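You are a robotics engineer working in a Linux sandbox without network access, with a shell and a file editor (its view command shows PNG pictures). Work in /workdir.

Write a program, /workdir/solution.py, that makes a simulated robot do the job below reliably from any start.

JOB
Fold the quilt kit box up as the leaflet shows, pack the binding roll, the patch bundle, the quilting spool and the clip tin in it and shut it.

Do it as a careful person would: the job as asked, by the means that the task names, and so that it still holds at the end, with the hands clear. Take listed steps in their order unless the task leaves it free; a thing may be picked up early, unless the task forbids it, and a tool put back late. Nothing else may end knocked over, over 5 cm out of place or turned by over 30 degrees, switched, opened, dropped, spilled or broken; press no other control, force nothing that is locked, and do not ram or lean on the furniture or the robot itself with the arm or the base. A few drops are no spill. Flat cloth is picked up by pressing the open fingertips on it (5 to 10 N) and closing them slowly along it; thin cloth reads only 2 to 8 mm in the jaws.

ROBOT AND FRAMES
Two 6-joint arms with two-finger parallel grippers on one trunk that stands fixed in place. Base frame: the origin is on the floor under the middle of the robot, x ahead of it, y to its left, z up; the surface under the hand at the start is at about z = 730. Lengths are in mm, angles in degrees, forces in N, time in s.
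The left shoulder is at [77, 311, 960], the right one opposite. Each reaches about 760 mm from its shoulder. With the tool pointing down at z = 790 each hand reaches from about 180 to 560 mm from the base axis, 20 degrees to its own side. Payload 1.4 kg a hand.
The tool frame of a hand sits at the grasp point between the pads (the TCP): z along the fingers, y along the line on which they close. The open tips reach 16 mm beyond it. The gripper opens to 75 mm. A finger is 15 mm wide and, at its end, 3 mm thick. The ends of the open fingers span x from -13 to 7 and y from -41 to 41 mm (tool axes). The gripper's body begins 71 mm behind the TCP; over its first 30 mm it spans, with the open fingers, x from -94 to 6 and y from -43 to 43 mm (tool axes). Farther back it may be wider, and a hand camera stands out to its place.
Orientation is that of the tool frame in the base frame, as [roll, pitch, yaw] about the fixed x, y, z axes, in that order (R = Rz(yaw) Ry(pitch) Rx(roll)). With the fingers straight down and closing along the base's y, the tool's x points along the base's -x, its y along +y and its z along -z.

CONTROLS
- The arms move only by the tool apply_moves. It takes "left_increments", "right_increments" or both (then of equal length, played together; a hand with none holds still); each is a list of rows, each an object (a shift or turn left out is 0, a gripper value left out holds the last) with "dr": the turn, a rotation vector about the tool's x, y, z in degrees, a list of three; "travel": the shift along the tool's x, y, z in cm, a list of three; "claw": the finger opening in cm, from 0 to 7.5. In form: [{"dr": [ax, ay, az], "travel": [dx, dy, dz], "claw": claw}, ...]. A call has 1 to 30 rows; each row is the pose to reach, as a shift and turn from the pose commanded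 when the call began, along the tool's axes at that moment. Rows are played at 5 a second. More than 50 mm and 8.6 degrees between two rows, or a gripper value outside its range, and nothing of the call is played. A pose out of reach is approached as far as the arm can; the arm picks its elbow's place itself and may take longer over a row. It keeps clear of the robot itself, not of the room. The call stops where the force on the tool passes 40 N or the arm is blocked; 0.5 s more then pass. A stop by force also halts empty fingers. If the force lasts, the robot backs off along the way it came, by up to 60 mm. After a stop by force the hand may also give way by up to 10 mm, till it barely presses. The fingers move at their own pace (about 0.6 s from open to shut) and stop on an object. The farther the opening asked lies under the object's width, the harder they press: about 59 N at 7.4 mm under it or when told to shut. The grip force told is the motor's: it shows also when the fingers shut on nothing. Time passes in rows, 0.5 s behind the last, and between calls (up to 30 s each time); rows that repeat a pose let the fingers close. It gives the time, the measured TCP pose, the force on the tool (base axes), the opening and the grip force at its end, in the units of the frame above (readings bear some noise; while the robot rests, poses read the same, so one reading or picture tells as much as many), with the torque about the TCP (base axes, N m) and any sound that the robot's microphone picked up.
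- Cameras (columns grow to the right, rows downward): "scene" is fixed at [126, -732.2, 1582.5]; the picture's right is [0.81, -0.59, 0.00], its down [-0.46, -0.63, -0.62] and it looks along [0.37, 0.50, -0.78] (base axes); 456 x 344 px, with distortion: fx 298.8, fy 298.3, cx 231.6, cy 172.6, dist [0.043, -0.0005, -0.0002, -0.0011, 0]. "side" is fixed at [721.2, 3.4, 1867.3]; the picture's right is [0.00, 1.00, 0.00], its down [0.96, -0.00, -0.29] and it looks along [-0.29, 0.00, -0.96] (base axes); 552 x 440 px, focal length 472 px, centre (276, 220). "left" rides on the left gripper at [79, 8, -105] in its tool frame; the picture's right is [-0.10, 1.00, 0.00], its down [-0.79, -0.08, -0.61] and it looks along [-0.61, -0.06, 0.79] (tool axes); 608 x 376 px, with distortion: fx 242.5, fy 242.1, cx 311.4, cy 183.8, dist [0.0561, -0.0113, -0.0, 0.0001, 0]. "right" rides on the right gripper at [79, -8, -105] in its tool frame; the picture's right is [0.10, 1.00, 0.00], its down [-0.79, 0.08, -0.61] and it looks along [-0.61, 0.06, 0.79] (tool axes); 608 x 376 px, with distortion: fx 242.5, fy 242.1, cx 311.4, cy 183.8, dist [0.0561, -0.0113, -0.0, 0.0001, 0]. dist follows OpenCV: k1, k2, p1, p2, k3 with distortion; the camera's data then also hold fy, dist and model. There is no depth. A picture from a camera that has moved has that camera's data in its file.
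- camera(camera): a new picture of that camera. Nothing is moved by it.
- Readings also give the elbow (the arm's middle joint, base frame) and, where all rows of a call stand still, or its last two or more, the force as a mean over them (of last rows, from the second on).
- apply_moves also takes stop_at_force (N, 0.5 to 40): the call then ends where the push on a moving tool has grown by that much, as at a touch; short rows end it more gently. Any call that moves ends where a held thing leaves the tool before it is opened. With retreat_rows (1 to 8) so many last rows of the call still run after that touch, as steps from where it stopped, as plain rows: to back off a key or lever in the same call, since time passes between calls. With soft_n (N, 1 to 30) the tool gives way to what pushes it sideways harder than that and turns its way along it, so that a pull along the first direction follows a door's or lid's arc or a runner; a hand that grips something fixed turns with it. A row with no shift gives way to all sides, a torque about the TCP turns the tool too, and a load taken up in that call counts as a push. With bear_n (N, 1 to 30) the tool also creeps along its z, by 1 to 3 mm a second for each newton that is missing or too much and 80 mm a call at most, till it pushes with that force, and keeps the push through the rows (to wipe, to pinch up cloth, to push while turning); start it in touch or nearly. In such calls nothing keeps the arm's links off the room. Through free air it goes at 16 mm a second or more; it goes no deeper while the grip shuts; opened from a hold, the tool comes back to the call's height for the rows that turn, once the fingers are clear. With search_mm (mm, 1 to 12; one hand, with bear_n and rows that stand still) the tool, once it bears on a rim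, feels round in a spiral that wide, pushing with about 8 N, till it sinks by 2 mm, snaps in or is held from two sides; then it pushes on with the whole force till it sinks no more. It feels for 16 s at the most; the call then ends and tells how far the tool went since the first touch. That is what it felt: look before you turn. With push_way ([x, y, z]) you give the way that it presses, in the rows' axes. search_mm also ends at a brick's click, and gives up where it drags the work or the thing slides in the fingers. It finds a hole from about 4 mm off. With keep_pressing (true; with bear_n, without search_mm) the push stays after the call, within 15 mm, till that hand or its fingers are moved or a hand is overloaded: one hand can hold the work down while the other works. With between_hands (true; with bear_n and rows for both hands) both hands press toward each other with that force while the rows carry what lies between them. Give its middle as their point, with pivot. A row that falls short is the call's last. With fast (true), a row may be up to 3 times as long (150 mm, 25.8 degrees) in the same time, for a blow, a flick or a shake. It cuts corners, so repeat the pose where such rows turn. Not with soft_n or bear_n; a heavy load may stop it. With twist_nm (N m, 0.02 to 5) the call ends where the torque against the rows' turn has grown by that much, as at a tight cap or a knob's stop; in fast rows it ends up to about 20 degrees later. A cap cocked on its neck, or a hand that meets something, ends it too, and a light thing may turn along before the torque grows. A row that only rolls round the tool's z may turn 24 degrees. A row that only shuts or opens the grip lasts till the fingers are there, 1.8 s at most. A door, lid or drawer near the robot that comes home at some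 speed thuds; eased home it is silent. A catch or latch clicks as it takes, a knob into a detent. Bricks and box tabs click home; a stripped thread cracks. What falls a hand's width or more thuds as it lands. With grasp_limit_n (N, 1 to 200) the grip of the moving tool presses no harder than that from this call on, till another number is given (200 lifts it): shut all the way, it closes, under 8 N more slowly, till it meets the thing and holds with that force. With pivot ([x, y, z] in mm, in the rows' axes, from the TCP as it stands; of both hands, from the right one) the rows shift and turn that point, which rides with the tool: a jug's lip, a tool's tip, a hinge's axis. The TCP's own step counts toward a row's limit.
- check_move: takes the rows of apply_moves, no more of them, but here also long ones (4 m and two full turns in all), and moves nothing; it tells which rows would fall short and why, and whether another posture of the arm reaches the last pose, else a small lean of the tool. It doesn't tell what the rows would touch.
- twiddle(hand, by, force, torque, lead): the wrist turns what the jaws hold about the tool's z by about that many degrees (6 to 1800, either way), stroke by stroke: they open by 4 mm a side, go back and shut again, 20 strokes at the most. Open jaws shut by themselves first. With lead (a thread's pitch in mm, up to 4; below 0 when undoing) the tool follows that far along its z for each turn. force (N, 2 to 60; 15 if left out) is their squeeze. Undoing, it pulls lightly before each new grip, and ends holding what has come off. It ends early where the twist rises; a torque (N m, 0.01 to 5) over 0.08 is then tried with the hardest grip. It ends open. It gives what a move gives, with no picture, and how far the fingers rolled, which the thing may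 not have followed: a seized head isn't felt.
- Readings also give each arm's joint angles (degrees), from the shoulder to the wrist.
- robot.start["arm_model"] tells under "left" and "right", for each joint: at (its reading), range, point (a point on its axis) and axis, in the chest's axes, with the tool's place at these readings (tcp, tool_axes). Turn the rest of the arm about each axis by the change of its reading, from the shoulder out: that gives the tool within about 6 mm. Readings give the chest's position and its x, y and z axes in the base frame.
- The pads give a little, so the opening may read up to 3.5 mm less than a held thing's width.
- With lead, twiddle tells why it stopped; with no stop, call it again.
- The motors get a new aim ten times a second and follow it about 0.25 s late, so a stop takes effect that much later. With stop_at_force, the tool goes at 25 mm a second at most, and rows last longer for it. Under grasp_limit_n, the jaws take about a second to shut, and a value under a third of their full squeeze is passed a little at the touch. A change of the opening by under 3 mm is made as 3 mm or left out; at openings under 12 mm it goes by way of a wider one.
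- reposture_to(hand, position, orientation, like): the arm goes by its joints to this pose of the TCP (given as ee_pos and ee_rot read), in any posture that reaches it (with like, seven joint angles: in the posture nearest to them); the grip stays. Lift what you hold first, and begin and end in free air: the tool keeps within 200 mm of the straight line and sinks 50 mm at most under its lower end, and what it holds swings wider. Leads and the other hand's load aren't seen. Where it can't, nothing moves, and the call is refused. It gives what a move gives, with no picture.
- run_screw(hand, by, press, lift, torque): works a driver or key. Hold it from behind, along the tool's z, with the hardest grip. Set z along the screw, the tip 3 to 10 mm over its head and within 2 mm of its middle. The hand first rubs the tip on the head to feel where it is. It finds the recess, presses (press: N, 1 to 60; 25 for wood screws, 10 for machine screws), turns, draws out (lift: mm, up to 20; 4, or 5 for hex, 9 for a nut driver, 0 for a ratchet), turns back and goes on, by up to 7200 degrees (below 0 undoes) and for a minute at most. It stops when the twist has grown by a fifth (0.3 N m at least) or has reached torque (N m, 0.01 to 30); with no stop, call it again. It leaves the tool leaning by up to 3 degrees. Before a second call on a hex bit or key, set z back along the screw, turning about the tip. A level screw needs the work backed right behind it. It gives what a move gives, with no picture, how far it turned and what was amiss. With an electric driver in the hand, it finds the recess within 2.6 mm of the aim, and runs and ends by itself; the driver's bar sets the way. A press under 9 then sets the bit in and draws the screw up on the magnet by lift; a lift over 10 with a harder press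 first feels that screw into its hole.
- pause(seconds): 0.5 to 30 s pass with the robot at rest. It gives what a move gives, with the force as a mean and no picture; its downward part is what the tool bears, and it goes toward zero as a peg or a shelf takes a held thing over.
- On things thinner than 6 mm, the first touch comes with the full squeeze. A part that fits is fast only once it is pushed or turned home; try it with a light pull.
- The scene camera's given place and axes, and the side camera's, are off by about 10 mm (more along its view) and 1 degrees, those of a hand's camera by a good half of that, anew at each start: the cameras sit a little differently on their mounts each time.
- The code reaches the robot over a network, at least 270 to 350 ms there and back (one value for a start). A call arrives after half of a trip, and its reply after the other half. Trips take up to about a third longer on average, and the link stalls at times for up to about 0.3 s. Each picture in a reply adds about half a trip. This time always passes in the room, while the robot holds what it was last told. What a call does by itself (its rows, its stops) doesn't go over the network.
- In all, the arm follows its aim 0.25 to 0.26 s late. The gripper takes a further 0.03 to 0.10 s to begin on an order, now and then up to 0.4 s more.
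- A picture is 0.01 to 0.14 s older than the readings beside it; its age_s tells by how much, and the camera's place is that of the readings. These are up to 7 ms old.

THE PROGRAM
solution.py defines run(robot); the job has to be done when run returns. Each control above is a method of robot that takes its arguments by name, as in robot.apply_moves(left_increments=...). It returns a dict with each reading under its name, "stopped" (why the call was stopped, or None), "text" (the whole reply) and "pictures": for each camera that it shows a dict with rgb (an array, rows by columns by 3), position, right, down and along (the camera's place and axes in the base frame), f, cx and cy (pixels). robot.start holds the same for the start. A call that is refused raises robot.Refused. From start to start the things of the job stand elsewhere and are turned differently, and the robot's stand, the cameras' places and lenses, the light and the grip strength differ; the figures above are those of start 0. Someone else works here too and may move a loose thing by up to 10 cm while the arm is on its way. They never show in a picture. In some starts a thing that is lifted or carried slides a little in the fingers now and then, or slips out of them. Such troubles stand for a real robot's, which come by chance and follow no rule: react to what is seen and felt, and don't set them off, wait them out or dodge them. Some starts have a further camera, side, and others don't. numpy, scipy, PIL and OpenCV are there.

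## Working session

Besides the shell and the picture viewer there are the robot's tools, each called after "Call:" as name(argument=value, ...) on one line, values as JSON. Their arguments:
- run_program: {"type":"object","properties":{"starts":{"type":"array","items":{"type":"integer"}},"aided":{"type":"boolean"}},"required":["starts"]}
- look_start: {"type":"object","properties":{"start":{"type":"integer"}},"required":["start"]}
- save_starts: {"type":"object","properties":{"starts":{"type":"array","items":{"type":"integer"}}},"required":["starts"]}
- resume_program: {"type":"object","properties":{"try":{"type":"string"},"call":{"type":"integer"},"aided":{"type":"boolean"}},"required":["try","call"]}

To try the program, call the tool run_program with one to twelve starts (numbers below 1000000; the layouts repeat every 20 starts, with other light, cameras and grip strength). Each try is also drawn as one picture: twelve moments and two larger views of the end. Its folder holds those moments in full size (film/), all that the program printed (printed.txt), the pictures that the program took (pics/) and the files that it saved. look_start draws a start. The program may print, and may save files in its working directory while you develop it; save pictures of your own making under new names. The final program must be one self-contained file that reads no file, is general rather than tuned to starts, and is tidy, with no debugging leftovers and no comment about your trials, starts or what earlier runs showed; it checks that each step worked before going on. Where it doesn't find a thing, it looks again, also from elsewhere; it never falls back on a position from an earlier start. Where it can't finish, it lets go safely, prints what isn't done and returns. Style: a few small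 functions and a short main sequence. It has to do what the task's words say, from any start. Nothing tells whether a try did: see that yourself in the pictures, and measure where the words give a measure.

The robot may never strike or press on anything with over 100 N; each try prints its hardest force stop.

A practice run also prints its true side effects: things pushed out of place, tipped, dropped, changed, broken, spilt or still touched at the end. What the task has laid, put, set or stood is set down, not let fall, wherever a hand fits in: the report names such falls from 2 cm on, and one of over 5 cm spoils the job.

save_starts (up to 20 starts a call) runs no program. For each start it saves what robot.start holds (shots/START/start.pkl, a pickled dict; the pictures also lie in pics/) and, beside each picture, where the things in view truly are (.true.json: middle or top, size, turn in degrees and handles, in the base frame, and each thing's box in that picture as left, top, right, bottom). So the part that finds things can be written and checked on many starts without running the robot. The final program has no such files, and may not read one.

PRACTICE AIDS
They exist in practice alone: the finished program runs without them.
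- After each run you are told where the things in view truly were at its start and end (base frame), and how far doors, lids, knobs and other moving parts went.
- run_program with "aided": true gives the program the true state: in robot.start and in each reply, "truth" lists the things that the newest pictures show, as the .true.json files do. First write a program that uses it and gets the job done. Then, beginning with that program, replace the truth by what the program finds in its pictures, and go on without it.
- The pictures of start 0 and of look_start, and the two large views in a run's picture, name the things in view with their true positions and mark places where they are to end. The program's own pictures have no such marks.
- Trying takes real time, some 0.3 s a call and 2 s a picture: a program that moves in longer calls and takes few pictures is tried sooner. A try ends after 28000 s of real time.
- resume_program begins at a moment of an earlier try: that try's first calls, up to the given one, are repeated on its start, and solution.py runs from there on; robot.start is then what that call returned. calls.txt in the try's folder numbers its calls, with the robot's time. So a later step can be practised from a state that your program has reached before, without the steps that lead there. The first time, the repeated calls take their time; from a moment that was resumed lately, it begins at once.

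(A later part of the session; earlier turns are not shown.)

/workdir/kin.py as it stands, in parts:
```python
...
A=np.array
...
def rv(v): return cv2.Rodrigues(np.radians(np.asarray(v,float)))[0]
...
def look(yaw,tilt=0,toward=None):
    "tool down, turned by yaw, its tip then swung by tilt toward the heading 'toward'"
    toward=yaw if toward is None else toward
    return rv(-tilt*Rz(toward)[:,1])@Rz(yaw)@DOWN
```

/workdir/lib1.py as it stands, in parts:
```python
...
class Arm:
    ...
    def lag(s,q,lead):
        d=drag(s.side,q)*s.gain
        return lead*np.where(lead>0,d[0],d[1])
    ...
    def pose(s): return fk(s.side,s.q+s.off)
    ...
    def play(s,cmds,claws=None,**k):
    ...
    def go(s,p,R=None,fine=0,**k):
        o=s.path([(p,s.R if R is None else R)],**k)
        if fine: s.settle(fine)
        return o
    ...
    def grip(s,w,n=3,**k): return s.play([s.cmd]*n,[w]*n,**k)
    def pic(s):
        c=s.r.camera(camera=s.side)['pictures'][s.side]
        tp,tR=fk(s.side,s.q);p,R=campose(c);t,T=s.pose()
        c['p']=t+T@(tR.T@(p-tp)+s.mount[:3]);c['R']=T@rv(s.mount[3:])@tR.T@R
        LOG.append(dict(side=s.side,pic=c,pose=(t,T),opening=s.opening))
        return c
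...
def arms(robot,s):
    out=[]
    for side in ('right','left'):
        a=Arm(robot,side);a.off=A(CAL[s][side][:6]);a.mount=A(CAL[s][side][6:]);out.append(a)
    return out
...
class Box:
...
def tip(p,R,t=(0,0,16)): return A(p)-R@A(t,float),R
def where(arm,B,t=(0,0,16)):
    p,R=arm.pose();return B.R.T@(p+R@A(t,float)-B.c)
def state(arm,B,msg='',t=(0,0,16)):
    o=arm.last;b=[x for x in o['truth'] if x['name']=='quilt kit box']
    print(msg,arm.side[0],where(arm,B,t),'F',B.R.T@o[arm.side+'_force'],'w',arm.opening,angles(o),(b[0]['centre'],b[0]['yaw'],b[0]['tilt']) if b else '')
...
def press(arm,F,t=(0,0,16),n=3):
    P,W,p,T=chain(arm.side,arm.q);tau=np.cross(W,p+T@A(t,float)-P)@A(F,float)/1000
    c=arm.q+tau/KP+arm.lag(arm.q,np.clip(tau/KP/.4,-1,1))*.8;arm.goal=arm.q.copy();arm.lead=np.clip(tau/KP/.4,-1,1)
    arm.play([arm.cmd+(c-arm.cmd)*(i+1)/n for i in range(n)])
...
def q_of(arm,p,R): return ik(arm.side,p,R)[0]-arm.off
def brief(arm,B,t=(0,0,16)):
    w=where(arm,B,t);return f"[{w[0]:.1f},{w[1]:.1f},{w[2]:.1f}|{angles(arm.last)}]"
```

```bash
cd /workdir && ls && cat kin.py && cat vis0.py && cat lib1.py && cat mk.sh
```

```text
an1.py
an2.py
an3.py
avg.png
cal.pkl
kin.py
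lib0.py
lib1.py
m.png
m2.png
mk.sh
mont.py
pics
runs
shots
solution.py
start0
vis0.py
import numpy as np, cv2, json, pickle
from scipy.spatial.transform import Rotation as Rot
A=np.array
def rpy(r): return Rot.from_euler('xyz',r,degrees=True).as_matrix()
def rv(v): return cv2.Rodrigues(np.radians(np.asarray(v,float)))[0]
def torv(R): return np.degrees(Rot.from_matrix(R).as_rotvec())
def Rx(a): return rv([a,0,0])
def Ry(a): return rv([0,a,0])
def Rz(a): return rv([0,0,a])
def unit(v): v=A(v,float);return v/np.linalg.norm(v)
DOWN=np.diag([-1.,1,-1])
SG={'right':1,'left':-1}
LO=A([-148,-88,2,-88,2,-118.]);HI=A([173,118,175,88,178,118.])
def chain(side,q):
    s=SG[side];R=Rz(s*q[0]);b=A([60,-300.*s,960])
    p1=b+20*R[:,0];y=R[:,1]
    p2=p1+R@Ry(q[1])@[0,0,264];p3=p2+R@Ry(q[1]+q[2])@[-60,0,245]
    R4=R@Ry(q[1]+q[2]+q[3]);w=p3+74*R4[:,2]
    T=R4@Rx(s*(q[4]-90))@Rz(s*q[5])
    return A([b,p1,p2,p3,w,w]),A([[0,0,s],y,y,y,s*R4[:,0],s*T[:,2]]),w+T@[44,0,166.3],T
def fk(side,q): return chain(side,q)[2:]
def jac(side,q):
    P,W,t,_=chain(side,q)
    return np.c_[np.cross(W,t-P),W].T
def ik(side,p,T):
    "joint angles and the margin (mm) left to full stretch"
    s=SG[side];w=p-T@[44,0,166.3]-[60,-300*s,960]
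    a=np.degrees(np.arctan2(w[1],w[0]));M=Rz(-a)@T
    q5=-np.degrees(np.arcsin(np.clip(M[1,2],-1,1)));pit=np.degrees(np.arctan2(M[0,2],M[2,2]))%360
    q6=np.degrees(np.arctan2(M[1,0],M[1,1]))
    r=np.hypot(w[0],w[1])-20-74*np.sin(np.radians(pit));h=w[2]-74*np.cos(np.radians(pit))
    d=np.hypot(r,h);l1,l2=264,np.hypot(60,245)
    e=np.arccos(np.clip((d*d-l1*l1-l2*l2)/(2*l1*l2),-1,1))
    q2=np.degrees(np.arctan2(r,h)-np.arctan2(l2*np.sin(e),l1+l2*np.cos(e)));q3=np.degrees(e+np.arctan2(60,245))
    return A([s*a,q2,q3,pit-q2-q3,90+s*q5,s*q6]),l1+l2-d
def margin(side,p,T):
    q,m=ik(side,p,T)
    return min(m,np.min(q-LO),np.min(HI-q))
def joints(o,side): return np.delete(A(o[side+'_joint angles']),2)
def look(yaw,tilt=0,toward=None):
    "tool down, turned by yaw, its tip then swung by tilt toward the heading 'toward'"
    toward=yaw if toward is None else toward
    return rv(-tilt*Rz(toward)[:,1])@Rz(yaw)@DOWN
from kin import *
from scipy.optimize import least_squares
from scipy.ndimage import map_coordinates
HALF=[(0,187.8),(33,187.8),(36,191.3),(67,191.3),(70,187.8),(87.7,187.8),(91.3,134.5),None,(96.7,139.5),(131.7,139.5),(142,120),(142.5,82),(144,80),(144,-81),(142.5,-83),(142,-120.8),(132.3,-140.3),(96.7,-140.3),None,(90,-142.5),(103,-148),(115,-159.7),(131.5,-187.7),(131.5,-272.5),(90,-288.3),None,(84.7,-296),(73.2,-337.7),(0,-337.7)]
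def outline(half=HALF,gap=5):
    P=[];N=[];I=[]
    for k,(a,b) in enumerate(zip(half,half[1:])):
        if a is None or b is None: continue
        a=A(a);b=A(b);l=np.linalg.norm(b-a)
        if l<8: continue
        t=(b-a)/l
        for f in np.linspace(3,l-3,max(2,int(l/gap))):
            for s in (1,-1): P.append((a+t*f)*[s,1]);N.append(A([-t[1]*s,t[0]]));I.append((k,f/l))
    return np.c_[P,np.full(len(P),1.3)],np.c_[N,np.zeros(len(N))],A(I)
def campose(c): return A(c['position'],float),Rot.from_matrix(np.c_[c['right'],c['down'],c['along']]).as_matrix()
def pix(c,X):
    x=X[...,:2]/np.maximum(X[...,2:],1);k=c.get('dist',[0]*5);r=(x*x).sum(-1,keepdims=True);r=np.minimum(r,4)
    x=x*(1+k[0]*r+k[1]*r*r)+np.concatenate([2*k[2]*x[...,:1]*x[...,1:]+k[3]*(r+2*x[...,:1]**2),2*k[3]*x[...,:1]*x[...,1:]+k[2]*(r+2*x[...,1:]**2)],-1)
    return x*[c['f'],c.get('fy',c['f'])]+[c['cx'],c['cy']]-PIX0
PIX0=0.5
def edges(c,uv,n,reach):
    im=c['rgb'].astype('f4');s=np.arange(-reach-4,reach+4.1,.5)
    G=uv[:,None]+n[:,None]*s[None,:,None]
    V=cv2.remap(im,G[...,0].astype('f4'),G[...,1].astype('f4'),cv2.INTER_LINEAR,borderValue=0)
    r=V[...,0];g=(r[:,6:-10]-r[:,10:-6]);inn=V[:,:-16];out=V[:,16:]
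    ok=(out[...,1]*inn[...,0]>1.2*out[...,0]*inn[...,1])&(inn[...,0]>1.7*out[...,0])&(inn[...,1]<1.12*inn[...,0])
    sc=g*ok*(1-.4*np.abs(s[8:-8])/reach);k=sc.argmax(1);i=np.arange(len(k))
    good=(sc[i,k]>8)&(k>0)&(k<g.shape[1]-1)
    W=np.stack([g[i,np.clip(k+j,0,g.shape[1]-1)] for j in range(-3,4)],1).clip(0)**2
    d=s[8:-8][k]+(W@np.arange(-3,4)*.5)/(W.sum(1)+1e-6)
    return d,good
def fitcam(c,p,R,P,N):
    for reach in (40,25,12,6,3,3):
        uv=pix(c,(P-p)@R);T=np.cross(N,[0,0,1.]);t=pix(c,(P+T-p)@R)-uv;n=np.c_[t[:,1],-t[:,0]];n/=np.linalg.norm(n,axis=1)[:,None]+1e-9
        n*=np.sign(((pix(c,(P+N-p)@R)-uv)*n).sum(1))[:,None]
        d,g=edges(c,uv,n,reach);g&=((P-p)@R)[:,2]>40
        if g.sum()<20: return None
        tg=(uv+n*d[:,None])[g]
        f=lambda x:((pix(c,(P[g]-p-x[:3])@(rv(x[3:])@R))-tg)*n[g]).sum(1)
        r=least_squares(lambda x:np.r_[f(x),x*[.05,.05,.05,.2,.2,.2]],np.zeros(6),loss='soft_l1',f_scale=reach/8)
        res=f(r.x);p=p+r.x[:3];R=rv(r.x[3:])@R
    return p,R,res,g,tg,n[g]
def boxpose(truth):
    T={t['name']:t for t in truth};b=T['quilt kit box'];c=A(b['centre']);c[2]=730
    M=[];Q=[]
    for k,v in {'right front ear':(-118.6,110),'left front ear':(118.6,110),'right back ear':(-118.4,-108.8),'left back ear':(118.4,-108.8),'inner wall':(0,165.6),'front wall':(0,109.3),'back wall':(0,-109.3),'right side':(-118.7,0),'left side':(118.7,0),'lid':(0,-213.3),'right lid wing':(-108.3,-216.8)}.items():
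        t=T.get('quilt kit box '+k)
        if t and abs(t['now'])<2 and t['centre'][2]<733: M.append(complex(*v));Q.append(complex(*t['centre'][:2]))
    if len(M)<4: return c,b['yaw']%360-180
    M=A(M+[0]);Q=A(Q+[complex(*c[:2])]);a=np.angle(((Q-Q.mean())*np.conj(M-M.mean())).sum());z=Q.mean()-M.mean()*np.exp(1j*a)
    return A([z.real,z.imag,730]),np.degrees(a)
LOG=[]
def drag(side,q):
    "how far each joint trails its command, going up (row 0) and down (row 1)"
    P,W,t,T=chain(side,q);out=np.cross(W[1],[0,0,1.]);r=P@out
    hand=lambda j:.9*(r[4]-r[j])+.7*(r[4]+T@[10,0,70]@out-r[j])
    g2=abs(1.5*(r[2]-r[1])/2+(r[2]+r[3])/2-r[1]+hand(1))*9.8e-3;g3=abs((r[3]-r[2])/2+hand(2))*9.8e-3
    return A([[.3,.3+.09*g2,.1+.15*g3,.7,.8,.75],[.3,.45+.11*g2,.15+.2*g3,.8,.8,.75]])
class Arm:
    def __init__(s,robot,side):
        s.r=robot;s.side=side;s.off=np.zeros(6);s.mount=np.zeros(6);s.gain=np.ones((2,6));s.read(robot.start);s.sync()
    def read(s,o):
        s.last=o;s.opening=o[s.side+'_opening'];q=joints(o,s.side);p,R=fk(s.side,q);J=jac(s.side,q)
        M=np.r_[J[:3]*np.pi/180,J[3:],np.eye(6)]
        s.q=q+np.linalg.lstsq(M,np.r_[o[s.side+'_ee_pos']-p,torv(rpy(o[s.side+'_ee_rot'])@R.T),np.zeros(6)],rcond=None)[0]
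    def lag(s,q,lead):
        d=drag(s.side,q)*s.gain
        return lead*np.where(lead>0,d[0],d[1])
    def learn(s,moving):
        d=drag(s.side,s.q)
        for j in np.flatnonzero(moving):
            k=int(s.lead[j]<0);seen=(s.cmd[j]-s.q[j])*np.sign(s.lead[j])/d[k,j]
            s.gain[k,j]+=.5*(np.clip(seen,.4,1.8)-s.gain[k,j])
    def sync(s):
        p,R=fk(s.side,s.q);s.cmd=s.q.copy();s.goal=s.q.copy();s.lead=np.zeros(6)
        try: s.read(s.r.reposture_to(hand=s.side,position=p.tolist(),orientation=Rot.from_matrix(R).as_euler('xyz',degrees=True).tolist(),like=np.insert(s.q,2,0).tolist()))
        except s.r.Refused as e: print('sync refused',e)
    def pose(s): return fk(s.side,s.q+s.off)
    @property
    def p(s): return fk(s.side,s.goal+s.off)[0]
    @property
    def R(s): return fk(s.side,s.goal+s.off)[1]
    def play(s,cmds,claws=None,**k):
        claws=claws or [None]*len(cmds);rows=[];a=s.cmd
        for c,w in zip(cmds,claws):
            (p0,R0),(p1,R1)=fk(s.side,a),fk(s.side,c)
            n=int(np.ceil(max(np.linalg.norm(p1-p0)/46,np.linalg.norm(torv(R0.T@R1))/7.8,.1)))
            rows+=[(a+(c-a)*(i+1)/n,w) for i in range(n)];a=c
        for i in range(0,len(rows),30):
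            p0,R0=fk(s.side,s.cmd);inc=[]
            for c,w in rows[i:i+30]:
                p,R=fk(s.side,c);inc.append(dict(dr=torv(R0.T@R).tolist(),travel=(R0.T@(p-p0)/10).tolist()))
                if w is not None: inc[-1]['claw']=float(w)/10
            o=s.r.apply_moves(**{s.side+'_increments':inc},**k);s.cmd=c;s.read(o)
            LOG.append(dict(side=s.side,cmd=s.cmd,goal=s.goal,o={k:v for k,v in o.items() if k!='pictures'}))
            ex=[l for l in o['text'].split('\n') if not l.startswith(('clock','left_','right_','chest','left joints','right joints'))]
            if ex: print(len(LOG),s.side,ex)
            if o['stopped'] or 'out of reach' in o['text']:
                print('STOP',o['stopped']);s.sync();break
        return o
    def path(s,poses,claw=None,step=30,turn=6,hold=1,free=True,**k):
        run=np.zeros(6);cmds=[];p0,R0=s.p,s.R;claws=[];w0=s.opening
        for e in poses:
            p,R=A(e[0],float),e[1];w=e[2] if len(e)>2 else None
            v=torv(R0.T@R);n=int(np.ceil(max(np.linalg.norm(p-p0)/step,np.linalg.norm(v)/turn,.1)))
            for f in np.arange(1,n+1)/n:
                q,m=ik(s.side,p0+(p-p0)*f,R0@rv(v*f));q-=s.off
                if min(m,(q-LO).min()-1,(HI-q).min()-1)<1: print('REACH',s.side,p,q.round(),m)
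                d=q-s.goal;run=np.where(run*d>0,run+d,d);s.lead=np.clip(s.lead+d/.15,-1,1);s.goal=q
                cmds.append(q+.93*s.lag(q,s.lead));claws.append(claw if w is None else w0+(w-w0)*f)
            p0,R0=p,R;w0=w0 if w is None else w
        q0=s.q;o=s.play(cmds+cmds[-1:]*hold,claws+claws[-1:]*hold,**k)
        if free: s.learn((abs(run)>.6)&(abs(s.q-q0)>.2)&(abs(s.lead)>.9))
        return o
    def go(s,p,R=None,fine=0,**k):
        o=s.path([(p,s.R if R is None else R)],**k)
        if fine: s.settle(fine)
        return o
    def settle(s,tol=1.,tries=3):
        for i in range(tries):
            p,R=s.pose()
            if np.linalg.norm(p-s.p)<tol and np.linalg.norm(torv(R.T@s.R))<tol: break
            s.nudge(s.goal)
    def nudge(s,q,free=True):
        e=q-s.q;g=np.sign(e);m=abs(e)>A([.05,.06,.06,.12,.15,.3]);q0=s.q
        c=np.where(m,q+g*np.maximum(.8*abs(s.lag(q,g)),np.minimum((s.cmd-s.q)*g,1.5*abs(s.lag(q,g)))-.25*abs(e)),s.cmd);s.lead=np.where(m,g,s.lead);s.goal=q
        s.play([(s.cmd+c)/2,c,c])
        if free: s.learn(m&((s.q-q0)*g>.12))
    def grip(s,w,n=3,**k): return s.play([s.cmd]*n,[w]*n,**k)
    def pic(s):
        c=s.r.camera(camera=s.side)['pictures'][s.side]
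        tp,tR=fk(s.side,s.q);p,R=campose(c);t,T=s.pose()
        c['p']=t+T@(tR.T@(p-tp)+s.mount[:3]);c['R']=T@rv(s.mount[3:])@tR.T@R
        LOG.append(dict(side=s.side,pic=c,pose=(t,T),opening=s.opening))
        return c
def save(): pickle.dump(LOG,open('log.pkl','wb'))
CAL={8:dict(right=[-0.29,0.29,0.1,-0.11,0.68,1.46,7.56,-5.45,-1.23,-0.02,-0.59,0.14],left=[-0.11,-0.14,0.96,-0.32,0.17,2.79,5.1,-8.34,8.41,0.35,-0.66,0.12]),
7:dict(right=[-1.18,-0.38,1.51,-1.29,-1.88,0.75,-4.66,-0.32,3.74,0.45,0.36,0.02],left=[-0.54,0.83,-0.52,1.28,-0.23,1.86,3.96,1.71,-6.64,-0.61,-0.19,-0.09]),
16:dict(right=[-0.77,0.78,-1.24,1.93,-0.53,0.25,1.7,-3.45,0.92,0.29,0.17,0.07],left=[0.65,-0.3,1.62,-2.01,1.51,0.9,0.05,-7.38,4.06,-0.58,-0.41,0.13])}
def arms(robot,s):
    out=[]
    for side in ('right','left'):
        a=Arm(robot,side);a.off=A(CAL[s][side][:6]);a.mount=A(CAL[s][side][6:]);out.append(a)
    return out
def angles(o): return ' '.join(f"{''.join(w[0] for w in t['name'].split()[3:]) }={t['now']:.0f}" for t in o['truth'] if 'now' in t and abs(t['now'])>.5)
np.set_printoptions(precision=1,suppress=True,linewidth=170)

def run(robot):
    try: main(robot)
    finally: save()
class Box:
    def __init__(s,truth): s.c,s.yaw=boxpose(truth);s.R=Rz(s.yaw)
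    def __call__(s,x,y,z): return s.c+s.R@[x,y,z]
def tip(p,R,t=(0,0,16)): return A(p)-R@A(t,float),R
def where(arm,B,t=(0,0,16)):
    p,R=arm.pose();return B.R.T@(p+R@A(t,float)-B.c)
def state(arm,B,msg='',t=(0,0,16)):
    o=arm.last;b=[x for x in o['truth'] if x['name']=='quilt kit box']
    print(msg,arm.side[0],where(arm,B,t),'F',B.R.T@o[arm.side+'_force'],'w',arm.opening,angles(o),(b[0]['centre'],b[0]['yaw'],b[0]['tilt']) if b else '')
KP=A([1.,1.,1.,.4,.2,.15])
def press(arm,F,t=(0,0,16),n=3):
    P,W,p,T=chain(arm.side,arm.q);tau=np.cross(W,p+T@A(t,float)-P)@A(F,float)/1000
    c=arm.q+tau/KP+arm.lag(arm.q,np.clip(tau/KP/.4,-1,1))*.8;arm.goal=arm.q.copy();arm.lead=np.clip(tau/KP/.4,-1,1)
    arm.play([arm.cmd+(c-arm.cmd)*(i+1)/n for i in range(n)])
def hold(L,B,x,y,TL,F=10):
    L.go(*tip(B(x,y,100),TL),claw=0);L.go(*tip(B(x,y,15),TL));L.go(*tip(B(x,y,2),TL),step=4,free=False);state(L,B,'touch');press(L,[0,0,-F]);state(L,B,'press')
def q_of(arm,p,R): return ik(arm.side,p,R)[0]-arm.off
def brief(arm,B,t=(0,0,16)):
    w=where(arm,B,t);return f"[{w[0]:.1f},{w[1]:.1f},{w[2]:.1f}|{angles(arm.last)}]"
#!/bin/bash
(cat kin.py; grep -v '^from kin' vis0.py; cat lib1.py; cat) > solution.py
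```

View /workdir/start0/pics/000_scene.png

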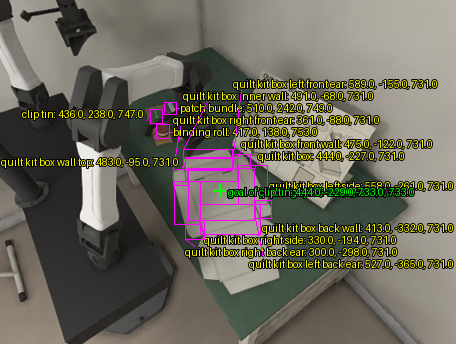

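```bash
cd /workdir && ls runs runs/014_start16 runs/014_start16/film && tail -40 solution.py && cat runs/014_start16/printed.txt | tail -40 && cat shots/16/pics/000_side.true.json | head -c 5000
```

```text
runs:
002_start10
003_start10
004_start16
004_start7
004_start8
005_start7
006_start7
007_start7
008_start7
009_start16
010_start16
011_start16
012_start16
013_start16
014_start16

runs/014_start16:
calls.txt
film
film.png
log.pkl
pics
printed.txt
solution.py

runs/014_start16/film:
00_0s.png
01_9s.png
02_14s.png
03_20s.png
04_26s.png
05_36s.png
06_49s.png
07_54s.png
08_60s.png
09_68s.png
10_74s.png
11_74s.png
    try: main(robot)
    finally: save()
class Box:
    def __init__(s,truth): s.c,s.yaw=boxpose(truth);s.R=Rz(s.yaw)
    def __call__(s,x,y,z): return s.c+s.R@[x,y,z]
def tip(p,R,t=(0,0,16)): return A(p)-R@A(t,float),R
def where(arm,B,t=(0,0,16)):
    p,R=arm.pose();return B.R.T@(p+R@A(t,float)-B.c)
def state(arm,B,msg='',t=(0,0,16)):
    o=arm.last;b=[x for x in o['truth'] if x['name']=='quilt kit box']
    print(msg,arm.side[0],where(arm,B,t),'F',B.R.T@o[arm.side+'_force'],'w',arm.opening,angles(o),(b[0]['centre'],b[0]['yaw'],b[0]['tilt']) if b else '')
KP=A([1.,1.,1.,.4,.2,.15])
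def press(arm,F,t=(0,0,16),n=3):
    P,W,p,T=chain(arm.side,arm.q);tau=np.cross(W,p+T@A(t,float)-P)@A(F,float)/1000
    c=arm.q+tau/KP+arm.lag(arm.q,np.clip(tau/KP/.4,-1,1))*.8;arm.goal=arm.q.copy();arm.lead=np.clip(tau/KP/.4,-1,1)
    arm.play([arm.cmd+(c-arm.cmd)*(i+1)/n for i in range(n)])
def hold(L,B,x,y,TL,F=10):
    L.go(*tip(B(x,y,100),TL),claw=0);L.go(*tip(B(x,y,15),TL));L.go(*tip(B(x,y,2),TL),step=4,free=False);state(L,B,'touch');press(L,[0,0,-F]);state(L,B,'press')
def q_of(arm,p,R): return ik(arm.side,p,R)[0]-arm.off
def brief(arm,B,t=(0,0,16)):
    w=where(arm,B,t);return f"[{w[0]:.1f},{w[1]:.1f},{w[2]:.1f}|{angles(arm.last)}]"
def main(robot):
    R,L=arms(robot,16);B=Box(robot.start['truth'])
    L.go([250,400,950])
    for top in (25,55):
        TR=look(B.yaw+90,2.5,B.yaw);t=(0,37.5,16)
        R.go(*tip(B(-148,-10,70),TR,t),claw=75)
        R.go(*tip(B(-148,-10,10),TR,t),fine=1,step=10)
        R.go(*tip(B(-148,-10,1),TR,t),step=3,free=False)
        press(R,[0,0,-7]);state(R,B,'',t);c=R.cmd-R.q
        R.grip(67);state(R,B,67,(0,R.opening/2,16))
        p,T=R.pose();a=p+T@[0,-R.opening/2,16];q0=R.q.copy();aa=16
        for th in range(5,top+1,5):
            aa=16-th*.1
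            e=A([aa+50.5*np.cos(np.radians(th)),50.5*np.sin(np.radians(th))]);w=np.linalg.norm(e)
            Q=rv(B.R[:,1]*np.degrees(np.arctan2(e[1],e[0])));q=q_of(R,*tip(a-B.R[:,0]*th*.1,Q@T,(0,-w/2,16)));R.play([q+c+.5*R.lag(q,np.sign(q-q0))]*2,[w]*2)
            print(th,round(w,1),R.opening,R.last['right_gripper_force'],brief(R,B,(0,R.opening/2,16)),where(R,B,(0,-R.opening/2,16)),R.last['right_force'])
        R.pic()
        R.grip(75);state(R,B,'open')
        R.go(R.p+[0,0,60]-R.R[:,2]*20);state(R,B);R.last=robot.pause(seconds=5);state(R,B);B=Box(R.last['truth'])
 r [-149.8   -9.3   -0.5] F [-0.8 -0.4 10.1] w 74.9  ([431.0, -170.0, 731.0], 176.0, 0)
67 r [-147.    -9.1   -0.6] F [ 0.5  0.  10.6] w 67.1  ([431.0, -170.0, 731.0], 176.0, 0)
5 66.0 66.7 0.0 [-147.2,-10.0,2.9|] [-80.5 -10.4   1.7] [-4.5, 0.3, 10.5]
10 65.3 66.7 0.0 [-147.3,-10.2,7.9|] [-80.9 -11.    1.6] [-4.3, -0.9, 11.5]
15 64.6 63.6 0.1 [-144.8,-10.0,12.3|] [-82.1 -10.9   2. ] [-4.7, -0.3, 11.7]
20 63.8 63.6 0.0 [-144.1,-10.1,16.9|] [-82.2 -11.    2.1] [-3.8, -0.3, 11.8]
25 63.0 63.6 0.1 [-143.2,-10.0,21.4|] [-82.6 -11.2   2.1] [-2.9, -2.1, 10.7]
open r [-117.4  -10.5   14.3] F [-3.8 -0.4 11. ] w 74.5  ([430.0, -170.0, 731.0], 176.0, 0)
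 r [-111.3   -6.6   83.5] F [-1.  -2.2 -4. ] w 74.9  ([429.0, -170.0, 732.0], 176.0, 0)
 r [-111.3   -6.6   83.5] F [-0.6 -1.5 -4. ] w 74.9  ([429.0, -170.0, 732.0], 176.0, 0)
 r [-149.7   -9.9   -0.6] F [ 0.3 -0.3 10.4] w 74.5  ([429.0, -170.0, 732.0], 176.0, 0)
67 r [-146.3  -10.    -0.6] F [-0.5  0.4 10.8] w 66.7  ([428.0, -170.0, 731.0], 176.0, 0)
5 66.0 66.7 0.6 [-146.7,-11.2,2.5|rs=2] [-80.  -11.9   1.3] [-5.5, -0.7, 10.4]
10 65.3 66.7 0.1 [-146.9,-11.7,7.3|rs=1] [-80.4 -12.4   1.6] [-5.1, -1.3, 11.7]
15 64.6 63.6 0.1 [-144.2,-11.8,11.8|rs=1] [-81.4 -12.5   1.8] [-4.6, -1.5, 10.6]
20 63.8 63.6 0.1 [-143.5,-11.2,16.6|rs=1] [-81.5 -12.3   2.1] [-3.9, -0.7, 9.9]
25 63.0 63.6 0.0 [-142.4,-11.3,21.1|rs=1] [-81.6 -12.6   2.3] [-2.8, -0.9, 10.4]
30 62.1 63.6 0.0 [-140.8,-11.2,26.2|rs=1] [-81.7 -12.7   2.8] [-2.9, -1.5, 9.9]
35 61.2 60.5 0.1 [-137.8,-10.9,28.8|rs=1] [-83.3 -12.3   2.6] [-3.2, -1.8, 10.4]
40 60.2 60.5 0.0 [-135.7,-11.0,33.4|rs=1] [-83.5 -12.7   2.9] [-3.1, -0.5, 10.1]
45 59.2 60.1 0.0 [-134.4,-11.3,37.9|rs=1] [-85.2 -12.6   3.3] [-2.3, -2.3, 9.8]
50 58.2 56.9 0.1 [-135.3,-11.2,41.3|rs=1] [-92.4 -13.1   4.1] [-4.6, -1.2, 7.9]
55 57.2 56.9 0.0 [-136.3,-11.4,46.1|rs=1] [-97.5 -13.6   4.5] [-4.1, -0.9, 8.5]
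open r [-122.4  -12.7   34. ] F [-0.2 -0.2  1.3] w 74.9 rs=1 ([413.0, -169.0, 731.0], 177.0, 0)
 r [-113.5   -5.9   81.4] F [-0.4 -1.5 -3.2] w 74.9 rs=1 ([410.0, -170.0, 732.0], 177.0, 0)
 r [-113.5   -5.9   81.4] F [ 0.4 -1.6 -3.4] w 74.9 rs=1 ([410.0, -170.0, 732.0], 177.0, 0)
{"time_s": 0.0, "things": [{"name": "quilt kit box", "centre": [431.0, -170.0, 731.0], "size": [187.0, 168.0, 3.0], "yaw": 176.0, "tilt": 0, "foot_top_z": [730.0, 733.0], "box": [178, 228, 283, 338]}, {"name": "binding roll", "centre": [299.0, 189.0, 753.0], "size": [48.0, 48.0, 30.0], "yaw": -90.0, "tilt": 0, "foot_top_z": [738.0, 768.0], "box": [414, 196, 444, 225]}, {"name": "quilt kit box inside", "top": [431.0, -172.0, 733.0], "size": [160.0, 131.0], "yaw": 176.0}, {"name": "patch bundle", "centre": [423.0, 125.0, 749.0], "size": [52.0, 53.0, 21.0], "yaw": -86.0, "tilt": 0, "foot_top_z": [738.0, 759.0], "box": [381, 259, 416, 292]}, {"name": "quilting spool", "centre": [326.0, 117.0, 755.0], "size": [32.0, 32.0, 34.0], "yaw": -90.0, "tilt": 0, "foot_top_z": [738.0, 772.0], "box": [381, 212, 402, 235]}, {"name": "clip tin", "centre": [401.0, 195.0, 747.0], "size": [43.0, 61.0, 19.0], "yaw": -93.0, "tilt": 0, "foot_top_z": [738.0, 757.0], "box": [423, 246, 451, 283]}, {"name": "quilt kit box right front ear", "centre": [321.0, -52.0, 731.0], "handles": [[327.0, -29.0, 731.0]], "moves": "turns", "axis": [1.0, -0.07, 0.0], "pivot": [318.0, -81.0, 731.0], "now": -0.0, "shut_open": [90.0, 0.0], "box": [282, 212, 315, 237]}, {"name": "quilt kit box right side", "centre": [313.0, -161.0, 731.0], "moves": "turns", "axis": [0.07, 1.0, 0.0], "pivot": [338.0, -163.0, 731.0], "now": 0.0, "shut_open": [90.0, 0.0], "box": [194, 204, 284, 235]}, {"name": "parts board", "centre": [361.0, 157.0, 734.0], "size":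 [150.0, 230.0, 8.0], "yaw": -90.0, "tilt": 0, "foot_top_z": [730.0, 738.0], "box": [368, 187, 459, 308]}, {"name": "quilt kit box front wall", "centre": [439.0, -61.0, 731.0], "moves": "turns", "axis": [1.0, -0.07, 0.0], "pivot": [438.0, -86.0, 731.0], "now": -0.0, "shut_open": [90.0, 0.0], "box": [274, 235, 311, 341]}, {"name": "quilt kit box right back ear", "centre": [305.0, -270.0, 731.0], "handles": [[308.0, -292.0, 731.0]], "moves": "turns", "axis": [-1.0, 0.07, 0.0], "pivot": [306.0, -242.0, 731.0], "now": 0.0, "shut_open": [90.0, 0.0], "box": [164, 203, 198, 227]}, {"name": "quilt kit box wall top", "centre": [441.0, -33.0, 731.0], "moves": "turns", "axis": [1.0, -0.07, 0.0], "pivot": [441.0, -36.0, 731.0], "now": -0.0, "shut_open": [90.0, 0.0], "box": [304, 239, 314, 339]}, {"name": "quilt kit box inner wall", "centre": [444.0, -5.0, 731.0], "handles": [[445.0, 12.0, 731.0]], "moves": "turns", "axis": [1.0, -0.07, 0.0], "pivot": [442.0, -30.0, 731.0], "now": -0.0, "shut_open": [90.0, 0.0], "box": [307, 240, 341, 339]}, {"name": "quilt kit box back wall", "centre": [423.0, -279.0, 731.0], "moves": "turns", "axis": [-1.0, 0.07, 0.0], "pivot": [425.0, -254.0, 731.0], "now": -0.0, "shut_open": [90.0, 0.0], "box": [149, 226, 193, 329]}, {"name": "quilt kit box right lid wing", "centre": [307.0, -378.0, 731.0], "handles": [[292.0, -388.0, 731.0]], "moves": "turns", "axis": [0.07, 1.0, 0.0], "pivot": [327.0, -376.0, 731.0], "now": 0.0, "shut_open": [90.0, 0.0], "box": [86, 202, 162, 228]}, {"name": "quilt kit box left front ear", "centre": [558.0, -69.0, 731.0], "handles": [[549.0, -46.0, 731.0]], "moves": "turns", "axis": [1.0, -0.07, 0.0], "pivot": [556.0, -98.0, 731.0], "now": -0.0, "shut_open": [90.0, 0.0], "box": [270, 339, 307, 368]}]}
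```

View /workdir/avg.png

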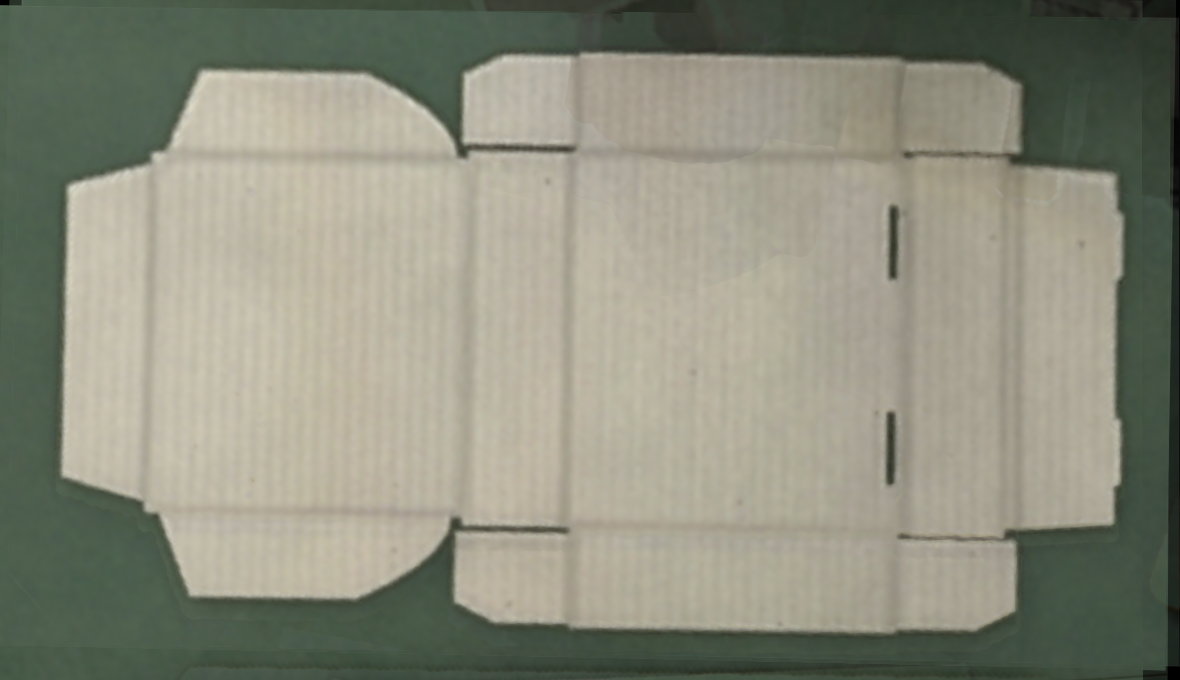

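```bash
cd /workdir && ./mk.sh <<'E'
def main(robot):
    R,L=arms(robot,16);B=Box(robot.start['truth'])
    L.go([250,400,950])
    for top,lim in ((40,4),):
        TR=look(B.yaw+90,2.5,B.yaw);t=(0,37.5,16)
        R.go(*tip(B(-148,-10,70),TR,t),claw=75)
        R.go(*tip(B(-148,-10,10),TR,t),fine=1,step=10)
        R.go(*tip(B(-148,-10,1),TR,t),step=3,free=False)
        press(R,[0,0,-9]);state(R,B,'',t);c=R.cmd-R.q
        for i in range(3):
            R.grip(40,n=2,grasp_limit_n=lim);state(R,B,R.last['right_gripper_force'],(0,R.opening/2,16))
        p,T=R.pose();a=p+T@[0,-R.opening/2,16];q0=R.q.copy();aa=R.opening-50.5
        for th in range(5,top+1,5):
            e=A([aa+50.5*np.cos(np.radians(th)),50.5*np.sin(np.radians(th))]);w=np.linalg.norm(e)
            Q=rv(B.R[:,1]*np.degrees(np.arctan2(e[1],e[0])));q=q_of(R,*tip(a,Q@T,(0,-w/2,16)));R.play([q+c+.5*R.lag(q,np.sign(q-q0))]*2)
            print(th,round(w,1),R.opening,R.last['right_gripper_force'],brief(R,B,(0,R.opening/2,16)),where(R,B,(0,-R.opening/2,16)),R.last['right_force'])
        R.pic()
        R.last=robot.pause(seconds=2);state(R,B)
E
```

```text
(no output)
```

Call:
run_program(starts=[16], aided=true)

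```text
start 16: the program ran to its end; ended at 39 s after 22 calls; force stops 0; side effects: kit box is still touched; picture: runs/015_start16/film.png
truly, at the start (base frame, mm): quilt kit box middle [431.0, -170.0, 731.0], turned 176.0 degrees; binding roll middle [299.0, 189.0, 753.0], turned -90.0 degrees; quilt kit box inside top [431.0, -172.0, 733.0], turned 176.0 degrees; patch bundle middle [423.0, 125.0, 749.0], turned -86.0 degrees; quilting spool middle [326.0, 117.0, 755.0], turned -90.0 degrees; clip tin middle [401.0, 195.0, 747.0], turned -93.0 degrees; quilt kit box right front ear middle [321.0, -52.0, 731.0], turned to -0.0 degrees (shut 90.0, open 0.0); quilt kit box right side middle [313.0, -161.0, 731.0], turned to 0.0 degrees (shut 90.0, open 0.0); parts board middle [361.0, 157.0, 734.0], turned -90.0 degrees; quilt kit box front wall middle [439.0, -61.0, 731.0], turned to -0.0 degrees (shut 90.0, open 0.0); quilt kit box right back ear middle [305.0, -270.0, 731.0], turned to 0.0 degrees (shut 90.0, open 0.0); quilt kit box wall top middle [441.0, -33.0, 731.0], turned to -0.0 degrees (shut 90.0, open 0.0); quilt kit box inner wall middle [444.0, -5.0, 731.0], turned to -0.0 degrees (shut 90.0, open 0.0); quilt kit box back wall middle [423.0, -279.0, 731.0], turned to -0.0 degrees (shut 90.0, open 0.0); quilt kit box right lid wing middle [307.0, -378.0, 731.0], turned to 0.0 degrees (shut 90.0, open 0.0); quilt kit box left front ear middle [558.0, -69.0, 731.0], turned to -0.0 degrees (shut 90.0, open 0.0)
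truly, at the end (base frame, mm): quilt kit box middle [420.0, -169.0, 731.0], turned 176.0 degrees; binding roll middle [299.0, 189.0, 753.0], turned -90.0 degrees; quilt kit box inside top [420.0, -171.0, 733.0], turned 176.0 degrees; patch bundle middle [423.0, 125.0, 749.0], turned -86.0 degrees; quilting spool middle [326.0, 117.0, 755.0], turned -90.0 degrees; clip tin middle [401.0, 195.0, 747.0], turned -93.0 degrees; quilt kit box right side middle [302.0, -162.0, 732.0], turned to 0.1 degrees (shut 90.0, open 0.0); quilt kit box right back ear middle [296.0, -270.0, 732.0], turned to 0.0 degrees (shut 90.0, open 0.0); quilt kit box right front ear middle [309.0, -52.0, 732.0], turned to 0.0 degrees (shut 90.0, open 0.0); quilt kit box back wall middle [414.0, -278.0, 731.0], turned to 0.0 degrees (shut 90.0, open 0.0); quilt kit box front wall middle [427.0, -60.0, 732.0], turned to 0.0 degrees (shut 90.0, open 0.0); quilt kit box wall top middle [429.0, -32.0, 732.0], turned to -0.0 degrees (shut 90.0, open 0.0); quilt kit box inner wall middle [431.0, -4.0, 732.0], turned to -0.0 degrees (shut 90.0, open 0.0); quilt kit box left side middle [539.0, -176.0, 732.0], turned to 0.0 degrees (shut 90.0, open 0.0); quilt kit box right lid wing middle [299.0, -378.0, 732.0], turned to 0.0 degrees (shut 90.0, open 0.0); quilt kit box lid middle [407.0, -382.0, 732.0], turned to -0.0 degrees (shut 90.0, open 0.0)
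truly, parts that move: quilt kit box right front ear turns from 90 (shut) to 0 (open) degrees: -0 at the start, -0 to -0 on the way, 0 at the end; quilt kit box right side turns from 90 (shut) to 0 (open) degrees: 0 at the start, 0 to 8.5 on the way, 0.1 at the end; quilt kit box front wall turns from 90 (shut) to 0 (open) degrees: -0 at the start, -0 to -0 on the way, 0 at the end; quilt kit box right back ear turns from 90 (shut) to 0 (open) degrees: 0 at the start, 0 to 0 on the way, 0 at the end; quilt kit box wall top turns from 90 (shut) to 0 (open) degrees: -0 at the start, -0 to -0 on the way, -0 at the end; quilt kit box inner wall turns from 90 (shut) to 0 (open) degrees: -0 at the start, -0 to -0 on the way, -0 at the end; quilt kit box back wall turns from 90 (shut) to 0 (open) degrees: -0 at the start, -0 to -0 on the way, 0 at the end; quilt kit box right lid wing turns from 90 (shut) to 0 (open) degrees: 0 at the start, 0 to 0 on the way, 0 at the end
 r [-149.7   -8.    -0.8] F [ 2.1  1.1 12.6] w 74.9  ([431.0, -170.0, 731.0], 176.0, 0)
4.0 r [-146.1   -8.3   -0.9] F [ 0.   0.9 13.5] w 67.1  ([430.0, -170.0, 731.0], 176.0, 0)
4.1 r [-146.1   -8.3   -0.9] F [-0.2  1.5 12.9] w 67.1  ([430.0, -170.0, 731.0], 176.0, 0)
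4.6 r [-146.1   -8.3   -0.9] F [ 0.1  0.2 13.6] w 67.1  ([430.0, -170.0, 731.0], 176.0, 0)
5 67.1 67.1 3.4 [-146.4,-9.7,2.6|rs=4] [-79.4  -9.3   1.3] [-5.4, 0.7, 13.8]
10 66.9 67.1 3.0 [-146.4,-9.7,7.3|rs=8] [-79.6  -9.4   1.2] [-5.0, 1.0, 13.9]
15 66.7 51.1 0.1 [-134.4,-9.6,9.3|] [-83.8  -9.3   1.7] [-2.4, -0.3, 12.4]
20 66.3 39.0 0.2 [-125.7,-9.1,9.9|] [-87.5  -9.1   2. ] [-2.0, -0.8, 12.3]
25 65.9 39.0 0.3 [-125.0,-9.0,13.0|] [-87.5  -9.1   2.3] [-1.7, -1.3, 10.9]
30 65.4 39.0 0.2 [-124.3,-9.1,15.7|] [-87.5  -9.2   2.7] [-3.2, -0.5, 9.5]
35 64.8 39.0 0.1 [-123.7,-9.4,18.5|] [-88.   -9.6   2.7] [-2.5, -0.4, 10.1]
40 64.1 39.0 0.0 [-125.1,-9.7,21.7|] [-90.8 -10.1   3.1] [-2.6, -0.9, 10.4]
 r [-107.9   -9.9   12.4] F [-2.8 -0.7  8.7] w 39.0  ([420.0, -169.0, 731.0], 176.0, 0)
```

```bash
cd /workdir && ./mk.sh <<'E'
def main(robot):
    R,L=arms(robot,16);B=Box(robot.start['truth'])
    L.go([250,400,950])
    for top,lim in ((40,10),):
        TR=look(B.yaw+90,2.0,B.yaw);t=(0,37.5,16)
        R.go(*tip(B(-146.5,-10,70),TR,t),claw=75)
        R.go(*tip(B(-146.5,-10,10),TR,t),fine=1,step=10)
        R.go(*tip(B(-146.5,-10,1),TR,t),step=3,free=False)
        press(R,[0,0,-18]);state(R,B,'',t);c=R.cmd-R.q
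        R.grip(50,n=2,grasp_limit_n=lim);state(R,B,R.last['right_gripper_force'],(0,R.opening/2,16))
        p,T=R.pose();a=p+T@[0,-R.opening/2,16];q0=R.q.copy();aa=R.opening-50.5
        for th in (3,6,9,12,16,20,25,30,40):
            e=A([aa+50.5*np.cos(np.radians(th)),50.5*np.sin(np.radians(th))]);w=np.linalg.norm(e)
            Q=rv(B.R[:,1]*np.degrees(np.arctan2(e[1],e[0])));q=q_of(R,*tip(a,Q@T,(0,-w/2,16)));R.play([q+c+.5*R.lag(q,np.sign(q-q0))]*1)
            print(th,round(w,1),R.opening,R.last['right_gripper_force'],brief(R,B,(0,R.opening/2,16)),where(R,B,(0,-R.opening/2,16)),R.last['right_force'],R.last['right_torque'])
        R.pic()
        R.last=robot.pause(seconds=2);state(R,B)
E
```

```text
(no output)
```

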